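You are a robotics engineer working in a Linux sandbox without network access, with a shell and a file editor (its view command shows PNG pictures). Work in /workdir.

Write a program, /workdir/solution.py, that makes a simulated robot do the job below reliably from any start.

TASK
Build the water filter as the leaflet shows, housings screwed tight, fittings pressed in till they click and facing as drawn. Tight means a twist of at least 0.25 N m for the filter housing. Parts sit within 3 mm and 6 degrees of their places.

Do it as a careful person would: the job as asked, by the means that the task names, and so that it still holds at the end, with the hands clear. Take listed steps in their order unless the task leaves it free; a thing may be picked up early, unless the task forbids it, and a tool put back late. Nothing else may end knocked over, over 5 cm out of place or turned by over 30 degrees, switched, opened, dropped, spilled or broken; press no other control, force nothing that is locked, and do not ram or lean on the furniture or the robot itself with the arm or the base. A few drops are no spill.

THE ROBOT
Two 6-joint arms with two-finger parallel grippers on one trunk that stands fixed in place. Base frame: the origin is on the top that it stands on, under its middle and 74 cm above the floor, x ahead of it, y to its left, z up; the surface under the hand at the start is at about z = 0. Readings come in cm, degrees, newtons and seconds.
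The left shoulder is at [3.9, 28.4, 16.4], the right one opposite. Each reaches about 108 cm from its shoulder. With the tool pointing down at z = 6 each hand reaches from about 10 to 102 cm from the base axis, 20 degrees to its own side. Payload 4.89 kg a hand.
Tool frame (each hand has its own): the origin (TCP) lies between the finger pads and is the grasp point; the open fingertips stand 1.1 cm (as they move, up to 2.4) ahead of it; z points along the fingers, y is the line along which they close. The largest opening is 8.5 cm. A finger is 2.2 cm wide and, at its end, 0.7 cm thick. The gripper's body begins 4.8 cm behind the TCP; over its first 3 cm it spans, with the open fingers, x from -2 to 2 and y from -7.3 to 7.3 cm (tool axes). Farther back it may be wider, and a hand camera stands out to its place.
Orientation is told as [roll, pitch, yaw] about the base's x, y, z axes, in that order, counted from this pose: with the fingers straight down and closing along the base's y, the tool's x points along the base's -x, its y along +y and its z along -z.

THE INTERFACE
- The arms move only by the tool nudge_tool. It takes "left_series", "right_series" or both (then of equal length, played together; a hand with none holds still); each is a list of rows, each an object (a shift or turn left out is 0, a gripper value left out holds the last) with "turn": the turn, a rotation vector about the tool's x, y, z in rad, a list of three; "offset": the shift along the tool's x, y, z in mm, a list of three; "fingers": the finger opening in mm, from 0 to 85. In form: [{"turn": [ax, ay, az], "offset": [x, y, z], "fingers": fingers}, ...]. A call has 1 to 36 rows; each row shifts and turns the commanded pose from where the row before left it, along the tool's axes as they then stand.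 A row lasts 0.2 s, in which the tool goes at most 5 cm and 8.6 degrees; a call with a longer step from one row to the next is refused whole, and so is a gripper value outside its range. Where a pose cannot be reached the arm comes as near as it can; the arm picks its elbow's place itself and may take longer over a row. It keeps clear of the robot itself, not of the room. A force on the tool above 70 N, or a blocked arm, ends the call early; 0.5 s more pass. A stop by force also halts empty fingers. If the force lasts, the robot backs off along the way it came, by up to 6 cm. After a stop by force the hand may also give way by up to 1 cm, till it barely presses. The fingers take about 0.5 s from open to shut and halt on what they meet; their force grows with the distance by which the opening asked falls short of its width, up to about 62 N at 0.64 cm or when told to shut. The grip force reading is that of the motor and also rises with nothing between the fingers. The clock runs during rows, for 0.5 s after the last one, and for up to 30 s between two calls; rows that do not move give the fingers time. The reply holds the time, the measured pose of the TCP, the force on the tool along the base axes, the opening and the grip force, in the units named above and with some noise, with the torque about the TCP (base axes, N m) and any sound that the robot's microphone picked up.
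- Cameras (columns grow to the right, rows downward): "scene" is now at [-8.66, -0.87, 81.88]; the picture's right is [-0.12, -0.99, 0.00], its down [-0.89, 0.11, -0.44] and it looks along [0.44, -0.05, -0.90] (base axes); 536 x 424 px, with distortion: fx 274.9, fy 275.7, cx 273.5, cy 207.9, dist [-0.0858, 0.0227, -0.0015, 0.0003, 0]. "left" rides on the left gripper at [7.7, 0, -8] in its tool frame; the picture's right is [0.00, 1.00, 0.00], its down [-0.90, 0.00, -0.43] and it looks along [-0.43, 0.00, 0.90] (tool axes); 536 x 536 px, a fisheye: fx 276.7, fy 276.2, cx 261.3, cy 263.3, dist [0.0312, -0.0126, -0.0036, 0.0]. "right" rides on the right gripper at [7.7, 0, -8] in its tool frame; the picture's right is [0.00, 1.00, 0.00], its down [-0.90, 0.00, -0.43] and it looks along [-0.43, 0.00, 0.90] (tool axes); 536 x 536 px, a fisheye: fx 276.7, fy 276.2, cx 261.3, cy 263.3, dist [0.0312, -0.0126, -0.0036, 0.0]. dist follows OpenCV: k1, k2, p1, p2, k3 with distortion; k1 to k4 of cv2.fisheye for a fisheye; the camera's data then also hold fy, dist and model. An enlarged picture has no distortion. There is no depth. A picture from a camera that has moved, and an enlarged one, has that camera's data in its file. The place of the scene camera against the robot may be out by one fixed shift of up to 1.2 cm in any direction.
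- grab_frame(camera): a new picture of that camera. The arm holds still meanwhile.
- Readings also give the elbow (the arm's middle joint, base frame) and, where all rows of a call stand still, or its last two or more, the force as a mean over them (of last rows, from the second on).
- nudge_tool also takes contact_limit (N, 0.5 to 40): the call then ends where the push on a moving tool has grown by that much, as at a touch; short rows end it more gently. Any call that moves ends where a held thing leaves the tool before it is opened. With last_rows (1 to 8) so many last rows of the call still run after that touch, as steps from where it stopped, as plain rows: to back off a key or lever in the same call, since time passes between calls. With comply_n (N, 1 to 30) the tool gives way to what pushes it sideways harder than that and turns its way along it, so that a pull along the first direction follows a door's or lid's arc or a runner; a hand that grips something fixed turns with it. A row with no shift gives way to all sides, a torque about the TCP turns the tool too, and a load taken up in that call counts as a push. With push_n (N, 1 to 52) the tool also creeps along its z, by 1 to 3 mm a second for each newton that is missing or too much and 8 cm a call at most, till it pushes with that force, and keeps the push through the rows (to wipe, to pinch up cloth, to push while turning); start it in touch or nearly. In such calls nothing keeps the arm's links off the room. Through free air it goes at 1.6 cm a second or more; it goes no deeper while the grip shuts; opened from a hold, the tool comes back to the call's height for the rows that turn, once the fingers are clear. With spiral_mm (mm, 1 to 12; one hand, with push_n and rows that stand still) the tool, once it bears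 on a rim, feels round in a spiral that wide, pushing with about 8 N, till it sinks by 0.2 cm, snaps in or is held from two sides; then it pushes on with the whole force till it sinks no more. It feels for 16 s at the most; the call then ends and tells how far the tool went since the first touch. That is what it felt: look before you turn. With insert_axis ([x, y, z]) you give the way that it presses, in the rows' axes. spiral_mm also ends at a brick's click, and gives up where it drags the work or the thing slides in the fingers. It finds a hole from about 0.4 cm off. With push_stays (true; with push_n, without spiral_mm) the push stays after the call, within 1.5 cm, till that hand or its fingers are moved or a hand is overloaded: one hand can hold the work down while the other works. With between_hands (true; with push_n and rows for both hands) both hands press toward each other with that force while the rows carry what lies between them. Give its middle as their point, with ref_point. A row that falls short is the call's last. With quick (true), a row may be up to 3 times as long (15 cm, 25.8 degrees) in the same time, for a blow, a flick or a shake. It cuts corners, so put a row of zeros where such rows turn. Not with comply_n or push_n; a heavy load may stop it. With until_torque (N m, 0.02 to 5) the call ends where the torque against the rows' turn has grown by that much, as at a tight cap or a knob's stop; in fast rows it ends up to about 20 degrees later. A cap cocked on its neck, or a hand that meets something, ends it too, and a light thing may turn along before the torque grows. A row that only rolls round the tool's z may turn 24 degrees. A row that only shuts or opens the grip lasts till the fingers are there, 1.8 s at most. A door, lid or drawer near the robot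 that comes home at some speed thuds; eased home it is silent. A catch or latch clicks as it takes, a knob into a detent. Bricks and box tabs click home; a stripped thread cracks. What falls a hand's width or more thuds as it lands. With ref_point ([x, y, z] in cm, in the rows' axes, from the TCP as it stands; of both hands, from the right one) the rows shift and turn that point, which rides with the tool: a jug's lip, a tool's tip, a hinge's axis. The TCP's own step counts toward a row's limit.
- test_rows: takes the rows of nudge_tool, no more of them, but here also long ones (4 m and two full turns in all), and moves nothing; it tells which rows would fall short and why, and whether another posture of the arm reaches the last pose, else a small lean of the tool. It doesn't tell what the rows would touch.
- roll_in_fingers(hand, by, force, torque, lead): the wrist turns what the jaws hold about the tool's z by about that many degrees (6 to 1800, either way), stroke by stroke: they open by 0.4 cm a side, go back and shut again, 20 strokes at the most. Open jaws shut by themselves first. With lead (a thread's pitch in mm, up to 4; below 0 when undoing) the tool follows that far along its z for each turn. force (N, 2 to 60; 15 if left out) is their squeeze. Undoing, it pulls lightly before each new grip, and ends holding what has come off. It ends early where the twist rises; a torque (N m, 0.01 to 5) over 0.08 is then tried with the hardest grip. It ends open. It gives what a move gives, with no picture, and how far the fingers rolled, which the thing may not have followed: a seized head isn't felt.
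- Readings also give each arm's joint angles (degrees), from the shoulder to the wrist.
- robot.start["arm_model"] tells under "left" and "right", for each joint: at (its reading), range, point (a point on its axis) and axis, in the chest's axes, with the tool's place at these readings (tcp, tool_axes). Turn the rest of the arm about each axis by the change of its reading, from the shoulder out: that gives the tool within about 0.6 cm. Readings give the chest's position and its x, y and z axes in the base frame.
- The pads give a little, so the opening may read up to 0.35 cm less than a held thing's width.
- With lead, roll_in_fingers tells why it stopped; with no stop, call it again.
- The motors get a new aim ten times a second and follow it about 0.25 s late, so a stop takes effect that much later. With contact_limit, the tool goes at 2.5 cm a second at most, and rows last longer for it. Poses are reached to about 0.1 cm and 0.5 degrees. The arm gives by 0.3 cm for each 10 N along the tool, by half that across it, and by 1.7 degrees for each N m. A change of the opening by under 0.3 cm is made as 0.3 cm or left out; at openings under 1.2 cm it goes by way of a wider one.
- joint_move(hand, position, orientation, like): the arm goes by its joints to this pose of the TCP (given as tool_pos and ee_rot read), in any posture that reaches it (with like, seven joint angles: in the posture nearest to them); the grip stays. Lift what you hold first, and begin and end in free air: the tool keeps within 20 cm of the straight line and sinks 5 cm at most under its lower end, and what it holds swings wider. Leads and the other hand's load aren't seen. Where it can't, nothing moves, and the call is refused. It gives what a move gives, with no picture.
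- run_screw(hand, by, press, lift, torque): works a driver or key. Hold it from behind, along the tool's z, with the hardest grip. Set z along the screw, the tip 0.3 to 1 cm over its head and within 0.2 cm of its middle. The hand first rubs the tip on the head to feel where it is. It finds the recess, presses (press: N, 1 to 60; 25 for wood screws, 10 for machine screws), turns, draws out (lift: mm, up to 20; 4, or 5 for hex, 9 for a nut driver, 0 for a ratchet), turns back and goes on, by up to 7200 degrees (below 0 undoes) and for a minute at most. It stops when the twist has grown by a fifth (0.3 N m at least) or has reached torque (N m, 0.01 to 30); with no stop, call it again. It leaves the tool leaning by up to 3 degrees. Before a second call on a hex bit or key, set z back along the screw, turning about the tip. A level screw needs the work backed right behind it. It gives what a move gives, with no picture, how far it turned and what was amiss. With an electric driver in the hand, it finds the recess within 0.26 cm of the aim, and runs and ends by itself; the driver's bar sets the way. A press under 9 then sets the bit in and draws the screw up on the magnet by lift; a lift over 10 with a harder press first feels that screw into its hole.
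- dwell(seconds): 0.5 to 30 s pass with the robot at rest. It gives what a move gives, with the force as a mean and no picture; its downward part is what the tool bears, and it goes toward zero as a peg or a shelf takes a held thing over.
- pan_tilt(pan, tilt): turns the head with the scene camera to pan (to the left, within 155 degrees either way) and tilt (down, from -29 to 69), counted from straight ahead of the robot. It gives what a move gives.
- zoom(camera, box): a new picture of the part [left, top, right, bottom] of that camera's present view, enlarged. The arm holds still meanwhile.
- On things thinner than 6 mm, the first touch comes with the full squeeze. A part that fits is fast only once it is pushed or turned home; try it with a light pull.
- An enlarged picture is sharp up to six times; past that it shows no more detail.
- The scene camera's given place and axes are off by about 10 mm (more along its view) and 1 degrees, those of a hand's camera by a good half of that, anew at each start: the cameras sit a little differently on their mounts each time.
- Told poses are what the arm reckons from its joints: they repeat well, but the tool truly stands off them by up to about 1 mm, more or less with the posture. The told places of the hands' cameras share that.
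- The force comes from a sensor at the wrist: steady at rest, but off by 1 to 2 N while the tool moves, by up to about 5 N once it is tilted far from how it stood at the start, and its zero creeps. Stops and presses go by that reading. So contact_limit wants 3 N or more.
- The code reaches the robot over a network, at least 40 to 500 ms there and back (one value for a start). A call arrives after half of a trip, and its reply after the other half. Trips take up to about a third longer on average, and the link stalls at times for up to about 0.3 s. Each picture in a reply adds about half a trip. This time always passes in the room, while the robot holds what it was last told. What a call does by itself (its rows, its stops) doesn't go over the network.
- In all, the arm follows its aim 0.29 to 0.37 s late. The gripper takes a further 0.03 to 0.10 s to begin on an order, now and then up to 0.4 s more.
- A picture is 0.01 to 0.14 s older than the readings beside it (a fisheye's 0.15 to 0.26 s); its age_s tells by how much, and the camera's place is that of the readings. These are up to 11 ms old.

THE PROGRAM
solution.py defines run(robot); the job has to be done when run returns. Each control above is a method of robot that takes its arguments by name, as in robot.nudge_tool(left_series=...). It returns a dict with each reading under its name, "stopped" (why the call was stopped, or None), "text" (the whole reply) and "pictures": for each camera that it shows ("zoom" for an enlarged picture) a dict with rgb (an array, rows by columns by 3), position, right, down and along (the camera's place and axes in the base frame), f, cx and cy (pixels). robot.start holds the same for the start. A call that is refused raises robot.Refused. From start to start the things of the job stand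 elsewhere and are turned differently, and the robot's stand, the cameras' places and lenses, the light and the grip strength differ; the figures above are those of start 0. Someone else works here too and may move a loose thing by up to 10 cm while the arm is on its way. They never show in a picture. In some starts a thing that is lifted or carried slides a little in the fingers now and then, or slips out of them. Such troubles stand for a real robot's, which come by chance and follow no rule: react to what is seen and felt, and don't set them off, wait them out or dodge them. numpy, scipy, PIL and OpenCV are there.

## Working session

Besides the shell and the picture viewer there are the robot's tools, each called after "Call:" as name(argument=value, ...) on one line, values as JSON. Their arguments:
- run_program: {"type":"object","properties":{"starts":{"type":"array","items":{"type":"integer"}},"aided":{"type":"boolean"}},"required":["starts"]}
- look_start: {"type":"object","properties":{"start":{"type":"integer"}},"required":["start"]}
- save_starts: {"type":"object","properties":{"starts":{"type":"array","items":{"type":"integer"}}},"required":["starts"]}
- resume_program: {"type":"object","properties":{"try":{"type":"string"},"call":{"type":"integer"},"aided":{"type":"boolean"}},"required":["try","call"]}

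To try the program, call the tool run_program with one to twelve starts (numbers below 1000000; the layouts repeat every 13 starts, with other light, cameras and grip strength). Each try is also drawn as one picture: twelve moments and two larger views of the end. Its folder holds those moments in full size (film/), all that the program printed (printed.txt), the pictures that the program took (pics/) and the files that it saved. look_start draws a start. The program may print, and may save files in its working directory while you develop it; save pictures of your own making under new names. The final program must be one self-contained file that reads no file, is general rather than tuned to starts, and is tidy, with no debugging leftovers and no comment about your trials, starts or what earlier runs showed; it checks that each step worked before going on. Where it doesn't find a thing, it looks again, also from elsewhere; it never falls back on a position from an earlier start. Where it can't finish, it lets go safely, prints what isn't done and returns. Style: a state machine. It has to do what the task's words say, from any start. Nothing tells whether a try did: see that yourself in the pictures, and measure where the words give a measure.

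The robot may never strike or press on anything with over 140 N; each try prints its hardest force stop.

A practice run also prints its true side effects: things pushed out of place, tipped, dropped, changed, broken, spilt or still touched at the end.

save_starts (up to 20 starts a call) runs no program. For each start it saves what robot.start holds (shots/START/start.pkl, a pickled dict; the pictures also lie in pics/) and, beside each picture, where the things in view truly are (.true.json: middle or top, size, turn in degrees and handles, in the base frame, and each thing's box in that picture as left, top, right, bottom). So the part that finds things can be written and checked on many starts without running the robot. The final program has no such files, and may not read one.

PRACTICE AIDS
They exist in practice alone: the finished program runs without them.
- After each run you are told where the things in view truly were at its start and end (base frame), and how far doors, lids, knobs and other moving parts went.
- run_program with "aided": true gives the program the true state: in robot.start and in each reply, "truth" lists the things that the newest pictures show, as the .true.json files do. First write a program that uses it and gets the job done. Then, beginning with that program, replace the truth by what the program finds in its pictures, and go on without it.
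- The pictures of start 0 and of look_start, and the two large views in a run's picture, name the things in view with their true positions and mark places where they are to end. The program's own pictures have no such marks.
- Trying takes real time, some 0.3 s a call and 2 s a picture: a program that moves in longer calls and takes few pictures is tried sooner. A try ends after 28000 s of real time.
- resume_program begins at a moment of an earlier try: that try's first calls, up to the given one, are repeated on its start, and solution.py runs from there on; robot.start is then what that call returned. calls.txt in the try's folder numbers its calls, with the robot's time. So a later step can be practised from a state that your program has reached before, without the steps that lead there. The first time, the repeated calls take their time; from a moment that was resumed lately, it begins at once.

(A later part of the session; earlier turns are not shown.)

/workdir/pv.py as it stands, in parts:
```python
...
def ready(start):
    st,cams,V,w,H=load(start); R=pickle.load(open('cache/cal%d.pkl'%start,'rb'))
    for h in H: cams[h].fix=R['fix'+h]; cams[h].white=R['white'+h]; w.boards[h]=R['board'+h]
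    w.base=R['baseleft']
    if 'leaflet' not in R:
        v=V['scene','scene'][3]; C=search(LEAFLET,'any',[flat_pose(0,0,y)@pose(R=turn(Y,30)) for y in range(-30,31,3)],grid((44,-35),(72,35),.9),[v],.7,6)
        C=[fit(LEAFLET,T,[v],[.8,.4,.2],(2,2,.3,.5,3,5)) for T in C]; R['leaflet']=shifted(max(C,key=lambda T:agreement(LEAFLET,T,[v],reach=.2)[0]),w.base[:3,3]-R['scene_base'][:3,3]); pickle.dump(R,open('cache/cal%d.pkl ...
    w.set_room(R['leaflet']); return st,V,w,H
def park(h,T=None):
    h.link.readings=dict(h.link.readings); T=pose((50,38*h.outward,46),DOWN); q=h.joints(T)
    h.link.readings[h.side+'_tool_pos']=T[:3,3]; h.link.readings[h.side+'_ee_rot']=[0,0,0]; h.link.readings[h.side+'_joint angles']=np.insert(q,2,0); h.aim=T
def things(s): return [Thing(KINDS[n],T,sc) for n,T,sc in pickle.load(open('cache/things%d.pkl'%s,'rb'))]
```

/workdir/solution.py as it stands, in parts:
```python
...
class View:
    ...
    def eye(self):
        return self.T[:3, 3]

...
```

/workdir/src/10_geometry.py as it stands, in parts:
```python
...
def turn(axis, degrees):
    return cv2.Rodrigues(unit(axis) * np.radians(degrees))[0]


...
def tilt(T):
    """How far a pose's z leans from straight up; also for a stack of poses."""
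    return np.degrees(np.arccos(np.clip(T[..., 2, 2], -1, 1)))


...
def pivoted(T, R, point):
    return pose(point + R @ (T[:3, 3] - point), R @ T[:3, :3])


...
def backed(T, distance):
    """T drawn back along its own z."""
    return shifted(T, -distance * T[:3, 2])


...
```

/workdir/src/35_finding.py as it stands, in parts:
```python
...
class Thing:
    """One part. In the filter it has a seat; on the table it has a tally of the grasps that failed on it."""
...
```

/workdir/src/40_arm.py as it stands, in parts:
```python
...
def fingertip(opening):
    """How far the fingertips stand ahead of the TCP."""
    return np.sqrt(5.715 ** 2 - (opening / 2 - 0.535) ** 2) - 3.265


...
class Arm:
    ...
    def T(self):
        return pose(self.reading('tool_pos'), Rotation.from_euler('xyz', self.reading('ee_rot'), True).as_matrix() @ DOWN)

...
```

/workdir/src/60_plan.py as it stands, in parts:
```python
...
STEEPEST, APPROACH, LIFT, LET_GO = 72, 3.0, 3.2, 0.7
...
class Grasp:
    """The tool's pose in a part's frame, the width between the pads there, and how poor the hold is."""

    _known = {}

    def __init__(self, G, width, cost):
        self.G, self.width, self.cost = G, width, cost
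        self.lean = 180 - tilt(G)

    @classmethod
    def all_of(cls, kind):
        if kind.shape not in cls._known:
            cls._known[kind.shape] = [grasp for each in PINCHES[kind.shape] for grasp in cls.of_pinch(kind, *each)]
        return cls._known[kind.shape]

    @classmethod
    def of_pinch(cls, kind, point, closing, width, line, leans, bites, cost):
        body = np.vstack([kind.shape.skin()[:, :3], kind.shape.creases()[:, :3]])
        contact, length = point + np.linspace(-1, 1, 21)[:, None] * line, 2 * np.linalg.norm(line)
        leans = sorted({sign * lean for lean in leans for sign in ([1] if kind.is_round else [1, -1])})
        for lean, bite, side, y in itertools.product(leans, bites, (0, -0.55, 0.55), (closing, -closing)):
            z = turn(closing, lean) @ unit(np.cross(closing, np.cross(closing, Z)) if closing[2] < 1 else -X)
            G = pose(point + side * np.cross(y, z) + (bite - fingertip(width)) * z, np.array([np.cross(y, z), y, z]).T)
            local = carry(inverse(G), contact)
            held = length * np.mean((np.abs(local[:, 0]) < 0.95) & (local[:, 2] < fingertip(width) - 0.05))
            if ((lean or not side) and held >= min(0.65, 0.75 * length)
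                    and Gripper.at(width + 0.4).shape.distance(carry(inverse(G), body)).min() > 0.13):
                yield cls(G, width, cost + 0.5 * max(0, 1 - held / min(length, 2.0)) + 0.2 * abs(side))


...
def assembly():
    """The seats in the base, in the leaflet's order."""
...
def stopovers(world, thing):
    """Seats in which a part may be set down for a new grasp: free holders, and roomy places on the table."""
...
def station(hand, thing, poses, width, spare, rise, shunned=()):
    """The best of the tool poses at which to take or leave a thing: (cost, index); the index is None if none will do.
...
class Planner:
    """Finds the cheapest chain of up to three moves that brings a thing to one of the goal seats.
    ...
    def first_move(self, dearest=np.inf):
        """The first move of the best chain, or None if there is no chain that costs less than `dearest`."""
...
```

```bash
cd /workdir && export OMP_NUM_THREADS=1 OPENBLAS_NUM_THREADS=1 && python3 - <<'EOF'
p='src/60_plan.py'; s=open(p).read()
s=s.replace('''    @classmethod
    def of_pinch(''','''    def askew(self):
        """Poorer grasps close to this one. A loose part turns to fit the pads as they shut."""
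        tips = np.array([0, 0, fingertip(self.width) - 0.3])
        return [Grasp(self.G @ backed(pivoted(np.eye(4), turn(X, a) @ turn(Z, b), tips), back), self.width + 0.1, self.cost + 1)
                for a, b, back in itertools.product((-12, 0, 12), (-12, 0, 12), (0, 0.25)) if a or b or back]

    @classmethod
    def of_pinch(''')
open(p,'w').write(s)
EOF
cat > t13.py <<'EOF'
from pv import *
ims=[]
for s,n in ((22,'elbow'),):
    st,V,w,H=ready(s); A=assembly()
    for h in H.values(): park(h)
    loose=[t for t in things(s) if t.kind.name in('gauge','elbow','knob','collar','spout')]; t=[t for t in loose if t.kind.name==n][0]
    seat=[a for a in A if a.name==n][0]
    w.things=[Thing(a.kind,w.base@a.T,1) for a in A[:12]]+loose; t0=time.time()
    G=Grasp.all_of(t.kind); G2=[a for g in G if tilt(t.T@g.G)>110 for a in g.askew()]; print(len(G),len(G2))
    P=np.array([t.T@g.G for g in G2]); 
    for g,p in zip(G2,P):
        c,k=station(H['right'],t,p[None],g.width,.7,LIFT)
        if c<1.3: print(round(c,2),round(g.width,1),round(180-tilt(p)),end='; ')
    print(time.time()-t0)
    sp=[o for o in loose if o.kind.name=='spout'][0]
    pl=Planner([(h,g) for h in H.values() for g in Grasp.all_of(sp.kind)],sp,[x for x in stopovers(w,sp) if x.name=='table']); m=pl.first_move(); print(m and (m.cost,m.grasp.lean))
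EOF
python3 t13.py 2>&1 | sed 's/np.float64//g;s/array//g' | cut -c1-900 | head -50
```

```text
952 3706
0.67 4.2 30; 1.06 4.2 30; 1.29 4.2 30; 0.56 4.2 30; 0.87 4.2 35; 1.29 4.2 30; 0.55 4.2 16; 0.87 4.2 16; 0.43 4.2 16; 1.16 4.2 24; 0.96 4.2 16; 0.93 4.2 16; 0.84 4.2 16; 0.87 4.2 16; 1.0 4.2 16; 0.88 4.2 16; 0.43 4.2 16; 0.81 4.2 16; 0.72 4.2 16; 0.65 4.2 24; 1.03 4.2 24; 0.93 4.2 16; 0.81 4.2 16; 0.84 4.2 19; 0.96 4.2 7; 0.71 4.2 7; 0.86 4.2 7; 0.61 4.2 7; 0.72 4.2 19; 0.58 4.2 19; 0.71 4.2 19; 0.85 4.2 19; 0.83 4.2 7; 0.17 4.2 7; 0.71 4.2 19; 0.57 4.2 19; 0.71 4.2 19; 0.83 4.2 19; 0.92 4.2 7; 0.26 4.2 7; 0.93 4.2 7; 0.72 4.2 7; 0.73 4.2 19; 0.59 4.2 19; 0.72 4.2 19; 0.96 4.2 7; 0.86 4.2 7; 0.83 4.2 7; 0.92 4.2 7; 0.93 4.2 7; 0.94 4.2 17; 0.85 4.2 17; 0.94 4.2 17; 1.05 4.2 17; 0.77 4.2 17; 0.91 4.2 17; 1.05 4.2 24; 0.64 4.2 24; 0.75 4.2 24; 0.96 4.2 17; 0.74 2.1 19; 1.11 2.1 7; 1.02 2.1 7; 0.5 2.1 19; 0.4 2.1 19; 0.61 2.1 19; 0.76 4.3 22; 0.81 4.3 22; 1.01 4.3 22; 0.96 4.3 22; 0.76 4.3 2
None
```

```bash
cd /workdir && ls -t exp | head -20; wc -l exp/e1[0-4].py exp/d2.py; cat exp/d2.py; cat exp/e11.py
```

```text
e15.py
e14.py
e13.py
e12.py
e11.py
h1.py
e10.py
e9.py
d2.py
e8.py
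e7.py
e4.py
d1.py
e6.py
e5.py
e3.py
d0.py
e2.py
e1.py
base.py
   61 exp/e10.py
   37 exp/e11.py
   14 exp/e12.py
   55 exp/e13.py
   42 exp/e14.py
   60 exp/d2.py
  269 total

import pickle,time,types
np.set_printoptions(suppress=True,precision=2,linewidth=170)
def show(T): return '%s tilt %.1f yaw %.1f'%(T[:3,3].round(2),angle(T[:3,2],Z),np.degrees(np.arctan2(T[1,0],T[0,0])))
def tool_down(yaw): return turn(Z,yaw)@DOWN
def extra(r): return ' | '.join(l for l in r['text'].split('\n') if l and not l.split(':')[0].strip().startswith(('left_','right_','time_s','chest','head','left joints','right joints')))[:420]
def brief(r,h): return 'z%.2f F%s T%s w%.2f g%.0f %s'%(r[h+'_tool_pos'][2],np.array(r[h+'_force']),np.array(r[h+'_wrist_torque']),r[h+'_grip_width'],r[h+'_grip_force'],extra(r))
class Th:
    def __init__(s,shape,T): s.kind=types.SimpleNamespace(shape=shape); s.T=T
SH=dict(gasket=GASKET,cartridge=CARTRIDGE,plug=PLUG,housing=HOUSING,elbow=ELBOW,gauge=GAUGE,collar=COLLAR,spout=SPOUT)
class Dev:
    def __init__(s,robot,start,state=None):
        st=pickle.load(open('/workdir/shots/%d/start.pkl'%start,'rb')); s.world=World()
        s.link=Link(types.SimpleNamespace(start=st)); s.arms={h:Hand(s.link,h,s.world) for h in('left','right')}; s.link.robot=robot; s.link.readings=robot.start; s.log=[]
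        s.S=pickle.load(open(state,'rb')) if state else {}
        for h,a in s.arms.items(): a.aim=a.T; a.opening=a.width; a.camera.fix=s.S.get('fix'+h,np.eye(4)); a.other=s.arms['left' if h=='right' else 'right']
        s.TT=robot.start['truth']; b=s.get('base')[0]; s.world.base=flat_pose(*b['centre'][:2],b['yaw'])
        for t in s.TT:
            n=t['name'].split()[-1]
            if n in SH: s.world.things.append(Th(SH[n],pose(np.array(t['centre'])-SH[n].centre)) if t.get('tilt',0)<20 else Th(Shape([tube((0,0,0),(0,0,2*t['centre'][2]-1),max(t['size'])/2)]),pose(t['centre'][:2]+[0]))); s.world.things[-1].name=t['name']
        s.world.room=[(Shape(boxes=[box((53,-20,0),(70,30,12)),box((60,-20,0),(75,30,27)),box((-50,58,0),(100,70,100))]),np.eye(4))]
    def get(s,n): return sorted([t for t in s.TT if n in t['name']],key=lambda t:t['centre'][1])
    def thing(s,c): return min(s.world.things,key=lambda t:np.linalg.norm(t.T[:2,3]-c[:2]))
    def go(s,h,T,opening=None,rest=2):
        if not s.arms[h].travel(T,opening,rest): raise Trouble('no way '+show(T))
    def zoom(s,h,P,w,name):
        a=s.arms[h]
        pic=s.link.call('zoom',camera=h,box=a.camera.box_around(a.T@CAMERA_MOUNT,np.array(P,float),w))['pictures']['zoom']
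        s.log.append(dict(name=name,hand=h,pic=pic,T={k:b.T for k,b in s.arms.items()},q={k:b.q for k,b in s.arms.items()},w=a.width))
        cv2.imwrite(name+'.png',pic['rgb'][...,::-1])
        return View(a.camera,pic,[p for b in s.arms.values() for p in b.pieces()])
    def look(s,h,P,dist,az,el,name,w):
        for da in(0,30,-30,60,-60,90,-90,130,-130,180):
            R=turn(Z,az+da+180)@turn(Y,25.65-el)@DOWN; al=R@CAMERA_MOUNT[:3,2]; T=pose(np.array(P)-al*dist-R@CAMERA_MOUNT[:3,3],R)
            if s.arms[h].can_take([T]) and s.arms[h].travel(T,rest=2): return s.zoom(h,P,w,name)
        raise Trouble('no look')
    def calib(s,h):
        B=s.world.base; a=s.arms[h]; c=carry(B,[0,0,4]); a.fingers(5)
        vs=[s.look(h,c+[4,0,0],dist,az,el,f'{h}cal{i}',w) for i,(az,el,dist,w) in enumerate([(180,0,45,40),(100,35,38,38),(260,35,38,38)])]
        s.go(h,pose([28,14*a.outward,32],DOWN)); m=s.zoom(h,carry(a.T,[0,0,.5]),10,h+'pad'); m.robot_pieces=[]
        B=calibrate(a.camera,B,vs,[],[1,.6,.4,.25,.15,.08]); B=calibrate(a.camera,B,vs,[(m,pad_marks(a.width),a.T)],[.12,.08,.05,.04])
        print('calib',h,show(B),a.camera.fix[:3,3],turn_vector(a.camera.fix[:3,:3]),np.array(agreement(BASE,B,vs))); s.S['B'+h]=s.world.base=B; s.S['fix'+h]=a.camera.fix; return B
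    def near(s,h,shape,T,name,slack=(.5,.5,.05,1,1,5),tint=None,d=26):
        c=carry(T,shape.centre); vs=[s.look(h,c,d,az,el,f'{name}{i}',2.4*shape.size+2) for i,(az,el) in enumerate(((180,0),(180+40*s.arms[h].outward,20)))]
        T=fit(shape,T,vs,[.3,.15,.08,.05],slack,tint=tint); print(name,show(T),np.array(agreement(shape,T,vs,tint=tint))); return T
    def inhand(s,h,name,tint=None,slack=(.4,.1,.2,3,6,3)):
        a=s.arms[h]; G=a.grip; shape=a.held.kind.shape; T=a.T@G; v=s.zoom(h,carry(T,shape.centre),2.4*shape.size+2,name)
        T=fit(shape,T,[v],[.2,.1,.05,.04],slack,tint=tint,axes=a.T[:3,:3]); G2=inverse(a.T)@T
        print(name,'shift',G2[:3,3]-G[:3,3],'turn',turn_vector(G2[:3,:3]@G[:3,:3].T),np.array(agreement(shape,T,[v],tint=tint))); a.grip=G2; return G2
    def save(s): pickle.dump(s.log,open('log.pkl','wb')); pickle.dump(s.S,open('S.pkl','wb'))
def err(a,T): e=inverse(T)@a.T; return '%s %s'%(e[:3,3],turn_vector(e[:3,:3]))
def vertical(a,T,z,**k): return a.straight(shifted(T,Z*(z-T[2,3])),**k)
def relfit(d,h,Q,name,tint=None,slack=(.3,.15,.2,4,6,4),w=13):
    a=d.arms[h]; shape=a.held.kind.shape; T=a.T@a.grip; v=d.zoom(h,carry(d.world.base,Q)+Z*1.5,w,name); B0=d.world.base
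    oth=[(t.kind.shape,t.T) for t in d.world.things if t is not a.held]
    T2=fit(shape,T,[v],[.15,.08,.05,.03],slack,tint=tint,axes=a.T[:3,:3]); a.grip=inverse(a.T)@T2
    B=d.world.base=fit(BASE,B0,[v],[.15,.08,.05,.03],(.3,.3,.2,.3,.3,1),others=oth+[(shape,T2)])
    print(name,'part',a.T[:3,:3].T@(T2[:3,3]-T[:3,3]),turn_vector(a.T[:3,:3].T@T2[:3,:3]@T[:3,:3].T@a.T[:3,:3]),'%.2f'%agreement(shape,T2,[v],tint=tint)[0],'base',carry(B,Q)-carry(B0,Q),'%.2f'%agreement(BASE,B,[v],oth+[(shape,T2)])[0],'rel',carry(inverse(B),T2[:3,3])-Q)
def aim_part(a,goal):
    T=a.aim@a.grip; T2=pose(goal[:3,3],swing(T[:3,2],goal[:3,2])@T[:3,:3]); return T2@inverse(a.grip)
def run(robot):
    d=Dev(robot,0,'/workdir/runs/016_start0/S.pkl'); h='left'; a=d.arms[h]
    d.world.base=B=d.S['Bleft']; R=tool_down(40)
    for i,x in ((2,8.5),(1,0),(0,-8.5)):
        Q=np.array([x,0,BOSS_TOP]); P=pose(carry(B,Q),R); d.go(h,shifted(P,Z*4),4.8)
        v=d.zoom(h,carry(B,Q),11,f'a{i}'); B=fit(BASE,B,[v],[.1,.05,.03],(.3,.3,.2,.3,.3,1),others=[(GASKET,B@pose([x,0,4.6]))]); P=pose(carry(B,Q),R)
        a.settle(shifted(P,Z*2.6)); ref=fingertip(4.8)
        if i==2: profile(a,.2,12,40,ref)
        elif i==1: r=vertical(a,P,3.0+ref,stride=.5,contact_limit=35); print('cl35 tip %.2f'%(a.T[2,3]-ref),brief(r,h))
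        else: t=a.link.readings['time_s']; r=a.play([a.aim]*3,push_n=35); print('push tip %.2f'%(a.T[2,3]-ref),r['time_s']-t,brief(r,h))
        vertical(a,a.aim,10,rest=2); v=d.zoom(h,carry(B,Q),9,f'v{i}')
        T=fit(GASKET,B@pose([x,0,3.4]),[v],[.2,.12,.08,.05,.03,.03],(.3,.3,1,15,15,.1),tint=(1,-1,0),others=[(BASE,B)]); print('ring',show(inverse(B)@T))
    d.world.base=B
    for n,x in (('white',-8.5),('black',0)):
        th=d.thing(d.get(n)[0]['centre']); th.T[2,3]=1.0
        top_pick(d,h,th,8.3,5.5,2.8,n); Q=np.array([x,0,BOSS_TOP]); R=tool_down(40)
        d.go(h,pose(carry(d.world.base,Q)+Z*1-R@a.grip[:3,3],R)); relfit(d,h,Q,n+'r',w=16)
        g=lambda z: aim_part(a,pose(carry(d.world.base,Q+Z*z)))
        a.settle(g(.3)); r=a.straight(g(-1.6),stride=.3,contact_limit=8); profile(a,.1,7,15,(a.T[:3,:3]@-a.grip[:3,3])[2])
        a.fingers(5); a.held=None; th.T=d.world.base@pose([x,0,3.2]); vertical(a,a.aim,17)
    for k,(n,x) in enumerate((('white',-8.5),('black',0))):
        th=d.thing([t for t in d.get('plug') if t['centre'][2]>2][k]['centre']) if k==0 else d.thing([36.7,24.6]); cart=d.thing(carry(d.world.base,[x,0,0]))
        top_pick(d,h,th,1.3+fingertip(1.6),3.2,1.0,'plug%d'%k,(-1,0,1)); R=tool_down(40); Q=np.array([0,0,8.5])
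        d.go(h,pose(carry(cart.T,Q)+Z*1.5-R@a.grip[:3,3],R))
        v=d.zoom(h,carry(cart.T,Q),9,'plugr%d'%k); T0=cart.T; cart.T=fit(CARTRIDGE,cart.T,[v],[.15,.08,.05,.03],(.2,.2,.01,.3,.3,.1),others=[(PLUG,a.T@a.grip)]); print('cart moved',cart.T[:3,3]-T0[:3,3])
        g=lambda z: aim_part(a,pose(carry(cart.T,Q+Z*z)+X*.1*k))
        a.settle(g(.2)); profile(a,.15,14,28,(a.T[:3,:3]@-a.grip[:3,3])[2]+11.7)
        a.fingers(3); a.held=None; th.T=cart.T@pose([0,0,7.7]); vertical(a,a.aim,19,rest=1); d.zoom(h,carry(cart.T,Q),9,'plugu%d'%k)
    d.go(h,pose([40,42,40],DOWN))
    h='right'; a=d.arms[h]; d.world.base=d.S['Bright']; d.go(h,pose([40,-25,35],DOWN),8.5)
    th=d.thing([44.8,-27.1]); th.T[2,3]=1.0
    top_pick(d,h,th,9.0,7.2,4.5,'hous',pref=0); Q=np.array([-8.5,0,BOSS_TOP]); R=tool_down(0)
    d.go(h,pose(carry(d.world.base,Q)+Z*9.5-R@a.grip[:3,3],R)); d.zoom(h,carry(d.world.base,Q+Z*8),24,'hr0')
    g=lambda z: aim_part(a,pose(carry(d.world.base,Q+Z*z)))
    a.settle(g(9)); r=a.straight(g(.8),stride=1,contact_limit=6); print(brief(r,h)); relfit(d,h,Q,'hr1',w=16); a.settle(g(.3))
    profile(a,.15,14,8,(a.T[:3,:3]@-a.grip[:3,3])[2]); d.zoom(h,carry(d.world.base,Q),12,'hr2')
    d.S['grip']=a.grip; d.S['B']=d.world.base; d.save()
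```

```bash
cd /workdir && cat exp/e13.py; cat exp/e14.py; ls runs; tail -n 30 runs/019_start0/printed.txt | cut -c1-260
```

```text
def screw(robot):
    d=Dev(robot,0,'/workdir/runs/017_start0/S.pkl'); h='right'; a=d.arms[h]; G=d.S['grip']; B=d.S['B']
    a.straight(shifted(a.T,Z*.1))
    z=lambda:(a.T@G)[2,3]
    def spin(deg,step,rest=0,**k):
        n=int(np.ceil(abs(deg)/step)); t=a.link.readings['time_s']; q=a.q[5]; ps=[a.aim@pose(R=turn(Z,deg*(i+1)/n)) for i in range(n)]
        r=a.play(ps+ps[-1:]*rest,**k); print('spin %.0f z %.2f dt %.1f'%(a.q[5]-q,z(),r['time_s']-t),brief(r,h)[:190]); return r
    r=spin(165-a.q[5],22,push_n=6,until_torque=.15); axis=carry(B,[-8.5,0,0])
    for i in range(5):
        a.fingers(6.4); a.straight(pose([axis[0],axis[1],a.T[2,3]],swing(a.T[:3,2],-Z)@a.T[:3,:3])); spin(-165-a.q[5],23); print('   close',brief(a.fingers(4.8),h))
        r=spin(165-a.q[5],22,push_n=6,until_torque=.15)
        if r['stopped']: break
    a.fingers(6.4); a.straight(pose([axis[0],axis[1],a.T[2,3]],swing(a.T[:3,2],-Z)@a.T[:3,:3])); spin(-100-a.q[5],23); print('   close',brief(a.fingers(4.5),h))
    for i in range(14):
        r=spin(6,6,rest=2,push_n=15)
        if abs(r['right_wrist_torque'][2])>1.6: break
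    d.zoom(h,axis+Z*4,20,'s')
def fittings(robot):
    d=Dev(robot,11); h='right'; a=d.arms[h]; d.go('left',pose([40,42,40],DOWN)); B=d.calib(h)
    g=np.array(d.get('gauge')[0]['centre']); bc=np.r_[g[:2]+(7.8,0),0]
    v=d.look(h,bc+Z*2,42,180,0,'board',36); v2=d.look(h,bc+Z*6,42,130,25,'board2',36)
    Tb=fit(BOARDS['right'],pose(bc),[v,v2],[.5,.3,.15,.08],(1,1,.01,.1,.1,3)); print('board',show(Tb)); d.world.boards['right']=Tb
    c=[fit(SPOUT,Tb@flat_pose(-.5,7.2,y,1.3),[v,v2],[.6,.3,.15,.08],(.3,.3,.5,3,3,30)) for y in range(0,360,30)]; Ts=max(c,key=lambda T:agreement(SPOUT,T,[v,v2])[0]); print('spout',show(Ts),agreement(SPOUT,Ts,[v,v2]))
    sp=Th(SPOUT,Ts); d.world.things.append(sp)
    tn=v.tones; bl=cv2.GaussianBlur(tn[...,2]-tn[...,0],(0,0),7); iy,ix=np.unravel_index(bl.argmax(),bl.shape); p=v.on_plane([ix,iy],2.5); p[2]=1
    Tk=fit(KNOB,pose(p),[v,v2],[.4,.2,.1,.05],(1,1,.01,.1,.1,.1),tint=(-1,0,1)); print('knob',show(Tk),agreement(KNOB,Tk,[v,v2])); kn=Th(KNOB,Tk); d.world.things.append(kn)
    def put(name,th,port,zseat,zmouth,yaw,limit,n,tint=None):
        Q=np.array(PORTS[port]+(zmouth,)); B=d.world.base
        Rg=B[:3,:3]@turn(Z,yaw) if yaw is not None else tool_down(0)@a.grip[:3,:3]
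        g=lambda z: pose(carry(d.world.base,Q+Z*z),Rg)@inverse(a.grip) if yaw is not None else aim_part(a,pose(carry(d.world.base,Q+Z*z)))
        d.go(h,pose(carry(B,Q+Z*1.5),Rg)@inverse(a.grip)); relfit(d,h,Q,name+'r',tint,w=13); a.settle(g(.25))
        profile(a,.15,n,limit,a.T[2,3]-(a.T@a.grip)[2,3]+zseat); d.zoom(h,carry(d.world.base,Q),10,name+'t'); th.T=a.T@a.grip
    def off(name,th,w):
        a.fingers(w); a.held=None; vertical(a,a.aim,a.aim[2,3]+6,rest=1); d.zoom(h,th.T[:3,3]+Z*2,10,name+'u')
    for name,shape,port,yaw,zg,op in (('gauge',GAUGE,'gauge',-90,3.3+fingertip(1.7),3.4),('elbow',ELBOW,'elbow',180,2.0+fingertip(2),3.6)):
      try:
        t=d.get(name)[0]; th=d.thing(t['centre']); T=flat_pose(0,0,t['yaw']); th.T=shifted(T,np.array(t['centre'])-carry(T,shape.centre))
        o=90 if name=='gauge' else 0; ys=[y for y in (t['yaw']+o,t['yaw']+o+180) if a.can_take([pose(carry(B,PORTS[port]+(z,)),tool_down(y-t['yaw']+yaw+np.degrees(np.arctan2(B[1,0],B[0,0])))) for z in(8,12)])]
        top_pick(d,h,th,zg,op,0,name,yaws=ys,slack=(.5,.5,.2,3,3,8)); put(name,th,port,3.4,SOCKET_TOP,yaw,42,24)
        print(' pull',brief(a.straight(shifted(a.T,Z*.9),rest=3),h)); a.straight(shifted(a.aim,-Z*.2)); off(name,th,op)
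      except Exception as e: print('TROUBLE',name,repr(e))
    try:
        top_pick(d,h,kn,.6+fingertip(2.4),4,0,'knob',(-1,0,1),pref=0); put('knob',kn,'knob',3.84,5.05,None,42,24,(-1,0,1)); off('knob',kn,3.6)
    except Exception as e: print('TROUBLE',repr(e))
    try:
        th=d.thing(d.get('collar')[0]['centre']); th.T[2,3]=1.8
        top_pick(d,h,th,.2+fingertip(3.3),4.6,2.8,'collar',pref=0); put('collar',th,'spout',3.2,SOCKET_TOP,None,20,16); off('collar',th,4.2)
    except Exception as e: print('TROUBLE',repr(e))
    try:
        y=np.degrees(np.arctan2(Ts[1,0],Ts[0,0])); ys=[y+k for k in (0,180) if a.can_take([pose(carry(B,PORTS['spout']+(z,)),tool_down(k+np.degrees(np.arctan2(B[1,0],B[0,0])))) for z in(16,20)])]
        top_pick(d,h,sp,13.6,3,0,'spout',yaws=ys,slack=(.3,.3,.3,3,3,8)); put('spout',sp,'spout',3.4,SOCKET_TOP,0,42,24); off('spout',sp,3)
    except Exception as e: print('TROUBLE',repr(e))
    d.look(h,carry(B,[0,0,5]),42,200,30,'end',40); d.save()
def run(robot):
    (screw if robot.start['time_s']>5 else fittings)(robot)
def run(robot):
    d=Dev(robot,11,'/workdir/runs/020_start11/S.pkl'); h='right'; a=d.arms[h]; d.go('left',pose([40,42,40],DOWN)); B=d.world.base=d.S['Bright']
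    Tb=d.world.boards['right']=flat_pose(32.05,-30.6,0)
    Ts=flat_pose(31.58,-23.5,-90,1.0); sp=Th(SPOUT,Ts); kn=Th(KNOB,pose([27.96,-23.03,1])); d.world.things+=[sp,kn]
    by=np.degrees(np.arctan2(B[1,0],B[0,0]))
    def put(h,name,th,port,zseat,zmouth,yaw,mode,tint=None,off=(0,0,0)):
        a=d.arms[h]; Q=np.array(PORTS[port]+(zmouth,)); B=d.world.base
        Rg=B[:3,:3]@turn(Z,yaw) if yaw is not None else tool_down(by)@a.grip[:3,:3]
        g=lambda z: pose(carry(d.world.base,Q+Z*z)+off,Rg)@inverse(a.grip) if yaw is not None else aim_part(a,pose(carry(d.world.base,Q+Z*z)))
        d.go(h,pose(carry(B,Q+Z*1.5),Rg)@inverse(a.grip)); relfit(d,h,Q,name+'r',tint,w=13,slack=(.1,.1,.05,1,1,1) if name!='spout' else (.001,)*6); a.settle(g(.25))
        ref=a.T[2,3]-(a.T@a.grip)[2,3]+zseat; rep=lambda w,r: print(' ',w,'z %.2f'%(a.T[2,3]-ref),'t %.1f'%r['time_s'],brief(r,h)[:330],[k for k in r if not k.startswith(('left','right','chest','head','time','text','stopped','pic','truth'))])
        if mode=='profile': profile(a,.15,22,42,ref)
        else:
            rep('touch',a.straight(g(zseat-zmouth),stride=.3,contact_limit=4))
            rep('spiral',a.play([a.aim]*2,push_n=40,spiral_mm=4))
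            rep('rest',a.play([a.aim]*3))
        d.zoom(h,carry(d.world.base,Q),10,name+'t'); th.T=a.T@a.grip
        for dz in(.5,.3,.3): rep('pull',a.straight(shifted(a.T,Z*dz),rest=3))
        a.aim=a.T; rep('again',a.straight(shifted(a.T,-Z*2),stride=.2,contact_limit=30))
        if yaw is not None:
            rep('twist',a.straight(a.aim@pose(R=turn(Z,4)),rest=3)); rep('back',a.straight(a.aim@pose(R=turn(Z,-4)),rest=3))
    def off(h,name,th,w):
        a=d.arms[h]; a.fingers(w); a.held=None; a.aim=a.T; vertical(a,a.aim,a.aim[2,3]+6,rest=1); d.zoom(h,th.T[:3,3]+Z*2,10,name+'u')
    for name,shape,port,yaw,zg,op,dy,mode in (('elbow',ELBOW,'elbow',180,2.0+fingertip(2),3.2,180,'profile'),('gauge',GAUGE,'gauge',-90,3.3+fingertip(1.7),3.4,-90,'spiral')):
      try:
        t=d.get(name)[0]; th=d.thing(t['centre']); y0=t['yaw']+dy; T=flat_pose(0,0,y0); th.T=shifted(T,np.array(t['centre'])-carry(T,shape.centre))
        o=90 if name=='gauge' else 0; ys=[y for y in (y0+o,y0+o+180) if a.can_take([pose(carry(B,PORTS[port]+(z,)),tool_down(y-y0+yaw+by)) for z in(zg+3.4,12)])]
        top_pick(d,h,th,zg,op,0,name,yaws=ys,slack=(.3,.3,.1,2,2,5)); put(h,name,th,port,3.4,SOCKET_TOP,yaw,mode,off=(.15*(mode=='spiral'),0,0)); off(h,name,th,op)
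      except Exception as e: print('TROUBLE',name,repr(e))
    try:
        ys=[-90+k for k in (0,180) if a.can_take([pose(carry(B,PORTS['spout']+(z,)),tool_down(k+by)) for z in(16,20)])]
        v=[d.look(h,Ts[:3,3]+Z*9,32,az,40,'spv%d'%az,24) for az in (180,230)]
        top_pick(d,h,sp,13.9,3,0,'spout',yaws=ys,slack=(.05,.05,.001,1,1,4)); a.grip=inverse(pose(sp.T[:3,3]+Z*13.9,a.T[:3,:3]))@sp.T
        put(h,'spout',sp,'spout',3.4,SOCKET_TOP,0,'spiral'); off(h,'spout',sp,3)
        v=[d.look(h,sp.T[:3,3]+Z*3,26,az,45,'spw%d'%az,12) for az in (270,)]
    except Exception as e: print('TROUBLE',repr(e))
    d.S['kn']=kn.T; d.S['sp']=sp.T
    try:
        top_pick(d,h,kn,.6+fingertip(2.4),4,0,'knob',(-1,0,1),pref=0); B=d.world.base; sp.T=shifted(sp.T,Z*50); R=tool_down(0)
        Q=np.array([0,0,3.2]); d.go(h,pose(carry(B,[4.25,3.4,3.3]),R)@pose(a.grip[:3,3]*(0,0,-1))) if 0 else None
    except Exception as e: print('TROUBLE',repr(e))
    d.S['grip']=a.grip; d.S['B']=d.world.base; d.save()
002_start0
003_start4
004_start0
004_start1
004_start10
004_start11
004_start12
004_start2
004_start3
004_start5
004_start6
004_start7
004_start8
004_start9
006_start11
007_start12
008_start7
009_start11
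010_start11
011_start11
012_start11
013_start0
014_start0
015_start0
016_start0
017_start0
018_start0
019_start0
020_start11
021_start11
022_start13
022_start14
023_start15
023_start16
023_start17
023_start18
023_start19
023_start20
023_start21
023_start22
023_start23
023_start24
023_start25
023_start27
spin 131 z 4.53 dt 2.3 z13.54 F[ 0.3 -1.5  4. ] T[0.   0.45 0.04] w5.31 g60 
spin -330 z 4.34 dt 4.0 z13.35 F[-0.3  0.   0.5] T[-0.03 -0.04  0.  ] w6.44 g0 
   close z13.38 F[-0.6 -0.1  0.8] T[ 0.   -0.05  0.02] w5.45 g48 
spin 330 z 4.10 dt 4.3 z13.11 F[-0.1 -1.8  4.3] T[0.16 0.12 0.05] w5.45 g47 
spin -330 z 3.83 dt 4.0 z12.84 F[0.  0.3 0.6] T[-0.04  0.01  0.  ] w6.40 g0 
   close z12.88 F[-0.2  0.1  1. ] T[0.   0.   0.01] w5.45 g48 
spin 330 z 3.59 dt 4.7 z12.60 F[-2.1  3.   3.7] T[-0.04  0.22  0.04] w5.45 g48 
spin -329 z 3.44 dt 4.0 z12.45 F[ 0.1 -0.2  0.7] T[0.01 0.02 0.  ] w6.40 g0 
   close z12.53 F[-2.9  3.7  1.1] T[ 0.02  0.15 -0.02] w5.31 g36 
spin 297 z 3.22 dt 5.0 z12.23 F[0.2 2.2 0.6] T[ 0.01  0.37 -0.92] w5.35 g54 stopped in row 15 (right hand): the torque grew by the amount asked; the commanded pose is now the measured one
spin -230 z 3.20 dt 3.1 z12.21 F[-0.1  0.2  0.6] T[-0.03 -0.01  0.  ] w6.47 g0 
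   close z12.17 F[-3.3 -4.5  1.8] T[ 0.09  0.11 -0.02] w5.45 g52 
spin 5 z 3.11 dt 2.1 z12.12 F[-3.8 -9.2 13.8] T[0.05 0.13 0.03] w5.35 g61 
spin 4 z 3.09 dt 1.5 z12.10 F[ -3.  -10.5  13.8] T[0.01 0.21 1.21] w5.35 g61 
spin 6 z 3.05 dt 1.5 z12.06 F[-3.7 -7.1 16.2] T[-0.06  0.2   1.49] w5.41 g62 
spin 7 z 2.95 dt 1.6 z11.96 F[-6.5 -1.9 13.4] T[-0.14  0.09  0.88] w5.45 g61 
spin 7 z 2.81 dt 1.5 z11.82 F[-7.6 -5.3 14.7] T[-0.11  0.02  0.54] w5.41 g62 
spin 5 z 2.81 dt 1.5 z11.82 F[-9.8 -7.5 18.2] T[-0.08  0.3   1.36] w5.31 g60 
spin 6 z 2.75 dt 1.5 z11.76 F[ 1.9  2.2 17.2] T[0.14 1.15 1.33] w5.35 g62 
spin 6 z 2.68 dt 1.6 z11.69 F[ 0.4  0.8 14.9] T[-0.07  0.04  1.18] w5.45 g62 
spin 6 z 2.56 dt 1.5 z11.57 F[ 1.   1.3 10.7] T[ 0.08 -0.25  0.71] w5.45 g62 
spin 6 z 2.48 dt 1.5 z11.49 F[ 0.6 -2.  11.8] T[0.3  0.82 0.65] w5.35 g61 
spin 5 z 2.43 dt 1.6 z11.44 F[-2.1  3.4 16.8] T[0.09 0.55 1.54] w5.35 g62 
spin 7 z 2.31 dt 1.5 z11.32 F[-2.5  0.7 12.8] T[0.15 0.15 1.05] w5.45 g62 
spin 7 z 2.24 dt 1.5 z11.25 F[-2.7  0.8 13.1] T[0.05 0.02 0.74] w5.41 g62 
spin 6 z 2.16 dt 1.6 z11.17 F[-4.5  0.6 15. ] T[0.43 0.82 1.08] w5.35 g60 
```

```bash
cd /workdir && cat exp/h1.py; sed -n 1,61p exp/e10.py | cut -c1-260; cat runs/021_start11/printed.txt | cut -c1-330 | grep -v "^ *[-0-9.]* *(" | head -50
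```

```text
def top_pick(d,h,th,z,opening,ask,name,tint=None,yaws=range(-180,180,15),pref=40,slack=(.5,.5,.01,.3,.3,.1)):
    a=d.arms[h]; T=th.T; shape=th.kind.shape; C=[]
    for yaw in yaws:
        P=pose(T[:3,3]+Z*z,tool_down(yaw)); ps=[P,shifted(P,Z*2),shifted(P,Z*4)]
        if a.can_take(ps): C.append((min(a.tool_gaps(ps,opening,without=[th]).min(),.8)-abs(wrap(yaw-pref))*1e-4,yaw))
    sc,yaw=max(C); R=tool_down(yaw); print(name,'yaw',yaw,'gap %.2f'%sc)
    up=max(shape.centre[2]*2-z+fingertip(opening)+1,2)
    d.go(h,pose(T[:3,3]+Z*(z+up),R),opening)
    v=d.zoom(h,carry(T,shape.centre),2.4*shape.size+3,name+'p'); T=th.T=fit(shape,T,[v],[.25,.12,.06,.03],slack,tint=tint); print(show(T),'%.2f'%agreement(shape,T,[v],tint=tint)[0])
    P=pose(T[:3,3]+Z*z,R); a.straight(shifted(P,Z*.3),contact_limit=8); a.settle(P); print(' close',brief(a.fingers(ask),h)[:150]); a.held=th; a.grip=inverse(a.T)@T
    print(' lift',brief(vertical(a,P,P[2,3]+3,rest=2),h)[:150]); d.inhand(h,name+'h',tint); return P
def profile(a,step,n,limit,ref=0):
    for k in range(n):
        r=a.straight(shifted(a.aim,-Z*step),rest=2); F=np.array(r[a.side+'_force']); print('  aim %.2f z %.2f F%s w%.2f %s'%(a.aim[2,3]-ref,a.T[2,3]-ref,F.round(1),a.width,extra(r)))
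        if F[2]>limit or r['stopped']: break
def top_pick(d,h,th,z,opening,ask,name,tint=None,yaws=range(-180,180,15),pref=40,wide=None):
    a=d.arms[h]; T=th.T; shape=th.kind.shape; C=[]
    for yaw in yaws:
        P=pose(T[:3,3]+Z*z,tool_down(yaw)); ps=[P,shifted(P,Z*2),shifted(P,Z*4)]
        if a.can_take(ps): C.append((min(a.tool_gaps(ps,opening,without=[th]).min(),.8)-abs(wrap(yaw-pref))*1e-4,yaw))
    sc,yaw=max(C); R=tool_down(yaw); print(name,'yaw',yaw,'gap %.2f'%sc)
    up=max(shape.centre[2]*2-z+fingertip(opening)+1,2)
    d.go(h,pose(T[:3,3]+Z*(z+up),R),opening)
    v=d.zoom(h,carry(T,shape.centre),2.4*shape.size+3,name+'p'); T=th.T=fit(shape,T,[v],[.25,.12,.06,.03],(.5,.5,.01,.3,.3,.1),tint=tint); print(show(T),'%.2f'%agreement(shape,T,[v],tint=tint)[0])
    P=pose(T[:3,3]+Z*z,R); a.straight(shifted(P,Z*.3),contact_limit=8); a.settle(P); print(' close',brief(a.fingers(ask),h)[:150]); a.held=th; a.grip=inverse(a.T)@T
    print(' lift',brief(vertical(a,P,P[2,3]+3,rest=2),h)[:150]); d.inhand(h,name+'h',tint); return P
def run(robot):
    d=Dev(robot,0,'/workdir/runs/013_start0/S.pkl'); h='left'; a=d.arms[h]
    d.go('right',pose([40,-42,40],DOWN)); d.world.base=d.S['Bleft']
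    for i,(x,depth,tilt,bias) in enumerate([(-8.5,.42,5,.08),(0,.33,4,.05),(8.5,.42,7,.13)]):
      try:
        g=d.get('gasket')[i]; th=d.thing(g['centre']); T=th.T; T[2,3]=1.8
        C=[]
        for yaw in range(-180,180,15):
            for s in(-1,1):
                R=tool_down(yaw); P=pose(T[:3,3]+s*2.32*R[:,1]+Z*(.5-depth+2.46),R); ps=[P,shifted(P,Z*3)]
                if a.can_take(ps): C.append((min(a.tool_gaps(ps,1.6,without=[th]).min(),.25)+min(a.link_gaps(ps).min(),3)*.01+.1*min(1.5,gaps(posed(Gripper.at(1.6).balls[Gripper.at(1.6).balls[:,3]>0],ps),d.world.bodies(th)).min())-abs(yaw-40)*1e-4,yaw,s))
        _,yaw,s=max(C); print('gasket',i,max(C)); R=tool_down(yaw); grasp=lambda T: pose(T[:3,3]+s*2.32*R[:,1]+Z*(.5-depth+2.46),R)
        d.go(h,shifted(grasp(T),Z*2.5),1.6)
        v=d.zoom(h,T[:3,3],9,f'p{i}'); T=th.T=fit(GASKET,T,[v],[.25,.12,.06,.03],(.5,.5,.001,.3,.3,.1),tint=(1,-1,0)); print(show(T)); P=grasp(T)
        a.straight(shifted(P,Z*.6)); a.settle(P); print('close',brief(a.fingers(0),h)); a.held=th; a.grip=inverse(a.T)@T
        print('lift',brief(vertical(a,P,P[2,3]+2,rest=2),h)); d.inhand(h,f'h{i}',(1,-1,0),slack=(.3,.3,.2,6,6,6)); print('bite',2.46-(a.grip[2,3]-.5))
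        if a.width<.3: a.held=None; a.fingers(1.6); continue
        Q=np.array([x,0,BOSS_TOP]); G=a.grip; R=tool_down(40); d.go(h,pose(carry(d.world.base,Q)+Z*1.5-R@G[:3,3],R))
        relfit(d,h,Q,f'r{i}',(1,-1,0),slack=(.2,.15,.05,2,2,2))
        far=unit(((a.aim@a.grip)[:3,3]-a.aim[:3,3])*(1,1,0))
        def goal(z,off=0): return aim_part(a,pose(carry(d.world.base,Q+Z*z)+far*off,turn(np.cross(Z,far),tilt)))
        a.settle(goal(.6,.1)); relfit(d,h,Q,f's{i}',(1,-1,0),slack=(.05,.05,.03,1,1,1)); a.settle(goal(.45,.1))
        r=a.straight(goal(-.7,.1),stride=.1,contact_limit=4); z=carry(inverse(d.world.base),(a.T@a.grip)[:3,3])-Q; print(brief(r,h)[:70],'ring z',z)
        r=a.straight(goal(z[2]+.05,-bias),rest=2); print(' pull',brief(r,h)[:70]); d.zoom(h,carry(d.world.base,Q),9,f't{i}')
        a.fingers(1.3); a.held=None; th.T=d.world.base@pose([x,0,3.2]); vertical(a,a.aim,10,rest=2); d.zoom(h,carry(d.world.base,Q),9,f'u{i}')
        P=pose(carry(d.world.base,Q),R); a.straight(shifted(P,Z*3.5),opening=4.75,rest=2)
        r=vertical(a,P,3.6+fingertip(4.75),stride=.25,contact_limit=6); print(' press tip z %.2f'%(a.T[2,3]-fingertip(4.75)),brief(r,h)[:70])
        vertical(a,a.aim,10,rest=2); d.zoom(h,carry(d.world.base,Q),9,f'v{i}')
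      except Trouble as e: print('TROUBLE',e)
    for n,x in (('white',-8.5),('black',0)):
        th=d.thing(d.get(n)[0]['centre']); th.T[2,3]=1.0
        top_pick(d,h,th,8.3,5.5,2.8,n); Q=np.array([x,0,BOSS_TOP]); R=tool_down(40)
        d.go(h,pose(carry(d.world.base,Q)+Z*1-R@a.grip[:3,3],R)); relfit(d,h,Q,n+'r',w=16)
        g=lambda z: aim_part(a,pose(carry(d.world.base,Q+Z*z)))
        a.settle(g(.3)); r=a.straight(g(-2.2),stride=.3,contact_limit=8); print(n,'in',carry(inverse(d.world.base),(a.T@a.grip)[:3,3]),brief(r,h)[:90])
        a.fingers(5); a.held=None; th.T=d.world.base@pose([x,0,3.2]); vertical(a,a.aim,17)
    for k,(n,x) in enumerate((('white',-8.5),('black',0))):
        th=d.thing([t for t in d.get('plug') if t['centre'][2]>2][k]['centre']); cart=d.thing(carry(d.world.base,[x,0,0]))
        top_pick(d,h,th,1.4+fingertip(1.6),3.2,1.2,'plug%d'%k,(-1,0,1)); R=tool_down(40); Q=np.array([0,0,8.5])
        d.go(h,pose(carry(cart.T,Q)+Z*1.5-R@a.grip[:3,3],R))
        v=d.zoom(h,carry(cart.T,Q),9,'plugr%d'%k); T0=cart.T; cart.T=fit(CARTRIDGE,cart.T,[v],[.15,.08,.05,.03],(.2,.2,.01,.3,.3,.1),others=[(PLUG,a.T@a.grip)]); print('cart moved',cart.T[:3,3]-T0[:3,3])
        g=lambda z: aim_part(a,pose(carry(cart.T,Q+Z*z)+X*.08*k))
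        a.settle(g(.3))
        for lim in (5,10):
            r=a.straight(g(-1.1),stride=.1,contact_limit=lim); print(' plug',carry(inverse(cart.T),(a.T@a.grip)[:3,3])-Q,brief(r,h)[:200])
        d.zoom(h,carry(cart.T,Q),9,'plugt%d'%k)
        a.fingers(3); a.held=None; th.T=cart.T@pose([0,0,7.7]); vertical(a,a.aim,19,rest=1); d.zoom(h,carry(cart.T,Q),9,'plugu%d'%k)
    d.go(h,pose([40,42,40],DOWN)); d.S['things']=[t.T for t in d.world.things]
    d.calib('right'); d.go('right',pose([40,-25,35],DOWN))
    d.save()
elbow yaw 90.0 gap 0.03
TROUBLE elbow Trouble('no way [ 24.2  -24.44   8.95] tilt 180.0 yaw -90.0')
gauge yaw 90.0 gap 0.07
[ 24.07 -30.44   1.35] tilt 0.1 yaw -179.5 0.73
 close z7.07 F[0.3 0.3 0.6] T[-0.04  0.04  0.03] w1.79 g54 
 lift z10.06 F[ 0.   0.3 -0.6] T[-0.02  0.01 -0.01] w1.79 g55 
gaugeh shift [-0.12 -0.03  0.01] turn [1.69 1.19 1.14] [0.66 0.81]
gauger part [-0.06  0.01 -0.01] [-0.05  0.05  0.01] 0.85 base [-0.01 -0.08  0.01] 0.50 rel [-0.01  0.02  1.44]
  touch z 1.16 t 25.3 z10.27 F[0.1 0.4 1.8] T[-0.01  0.02  0.02] w1.79 g54 stopped in row 3 (right hand): the force on the tool changed by as much as was asked; the commanded pose now lies on the row's line, as far along as the tool got []
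  spiral z -0.05 t 30.6 z9.06 F[-0.3 -0.4  2.9] T[ 0.38 -0.08 -0.01] w1.79 g55 the right tool went since the first touch: [-0.49, -0.2, -1.21] | heard: snap | stopped in row 2 (right hand): it sank and bears again, or is held from two sides; the commanded pose is now the measured one ['the right tool went since the first touch',
  rest z -0.05 t 31.9 z9.06 F[-0.4 -0.1  1.8] T[ 0.37 -0.1  -0.06] w1.79 g55  []
  pull z 0.19 t 33.7 z9.30 F[ 1.   0.5 -8.2] T[ 0.34  0.17 -0.04] w1.79 g55  []
  pull z 0.25 t 35.2 z9.36 F[ 1.2  1.1 -7.9] T[ 0.12  0.04 -0.06] w1.79 g54  []
  pull z 0.33 t 36.7 z9.44 F[ 0.5  0.  -7.2] T[ 0.27  0.05 -0.01] w1.79 g54  []
  again z -0.05 t 39.3 z9.06 F[-1.4  0.   1.7] T[ 0.3  -0.1  -0.11] w1.79 g55 stopped in row 10 (right hand): the force on the tool changed by as much as was asked; the commanded pose now lies on the row's line, as far along as the tool got []
  twist z -0.05 t 40.9 z9.06 F[-3.7 -2.   1.4] T[ 0.32 -0.03  1.29] w1.85 g55  []
  back z -0.05 t 42.4 z9.06 F[-4.1 -1.3  0.2] T[ 0.34 -0.04 -0.27] w1.79 g55  []
spout yaw 90 gap 0.80
[ 31.45 -23.5    1.  ] tilt 0.0 yaw -87.6 0.65
 close z14.91 F[0.1 0.8 1.1] T[-0.08 -0.02  0.01] w1.01 g55 
 lift z17.97 F[-0.2  0.7 -0.5] T[-0.09 -0.01  0.  ] w1.01 g55 
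spouth shift [-0.04  0.   -0.03] turn [-0.3  -0.31 -0.11] [0.63 0.89]
spoutr part [0. 0. 0.] [-0.  0. -0.] 0.36 base [-0.19 -0.01  0.  ] 0.74 rel [ 0.22 -0.09  1.58]
  touch z 0.04 t 78.7 z17.34 F[0.1 1.2 0.2] T[ 0.01 -0.08  0.04] w1.01 g55  []
  spiral z -0.22 t 96.2 z17.08 F[0.6 6.6 5.9] T[ 0.49 -0.18  0.02] w1.01 g54 the right tool went since the first touch: [0.05, -0.27, 0.05] ['the right tool went since the first touch']
  rest z -0.22 t 97.5 z17.08 F[0.7 6.5 6.1] T[ 0.46 -0.17  0.01] w1.01 g55  []
  pull z -0.10 t 99.3 z17.20 F[ 1.9  5.1 -1.5] T[ 0.42 -0.09 -0.01] w1.01 g54  []
  pull z -0.10 t 100.8 z17.20 F[2.2 6.3 0.8] T[ 0.62 -0.07  0.  ] w1.01 g55  []
  pull z -0.10 t 102.3 z17.20 F[1.9 6.1 1. ] T[ 0.62 -0.12  0.01] w1.01 g55  []
  again z -0.40 t 105.0 z16.90 F[-3.   2.2  2.3] T[-0.03 -0.14 -0.01] w1.01 g55 heard: snap | stopped in row 10 (right hand): the force on the tool changed by as much as was asked; the commanded pose now lies on the row's line, as far along as the tool got ['heard']
  twist z -0.40 t 106.5 z16.90 F[-3.8  3.1  2. ] T[-0.09  0.15  0.23] w1.01 g55  []
  back z -0.40 t 108.1 z16.90 F[-3.5  3.3  1.1] T[-0.01  0.08 -0.16] w1.01 g55  []
knob yaw 0 gap 0.75
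[ 28.08 -22.84   1.  ] tilt 0.0 yaw 0.0 0.74
 close z3.96 F[0.1 0.6 0.6] T[-0.08  0.03  0.  ] w2.55 g55 
 lift z7.01 F[-0.1  0.1  0.5] T[ 0.   -0.03  0.  ] w2.55 g55 
knobh shift [-0.12  0.11  0.02] turn [-0.42 -2.25 -0.02] [0.64 0.84]
```

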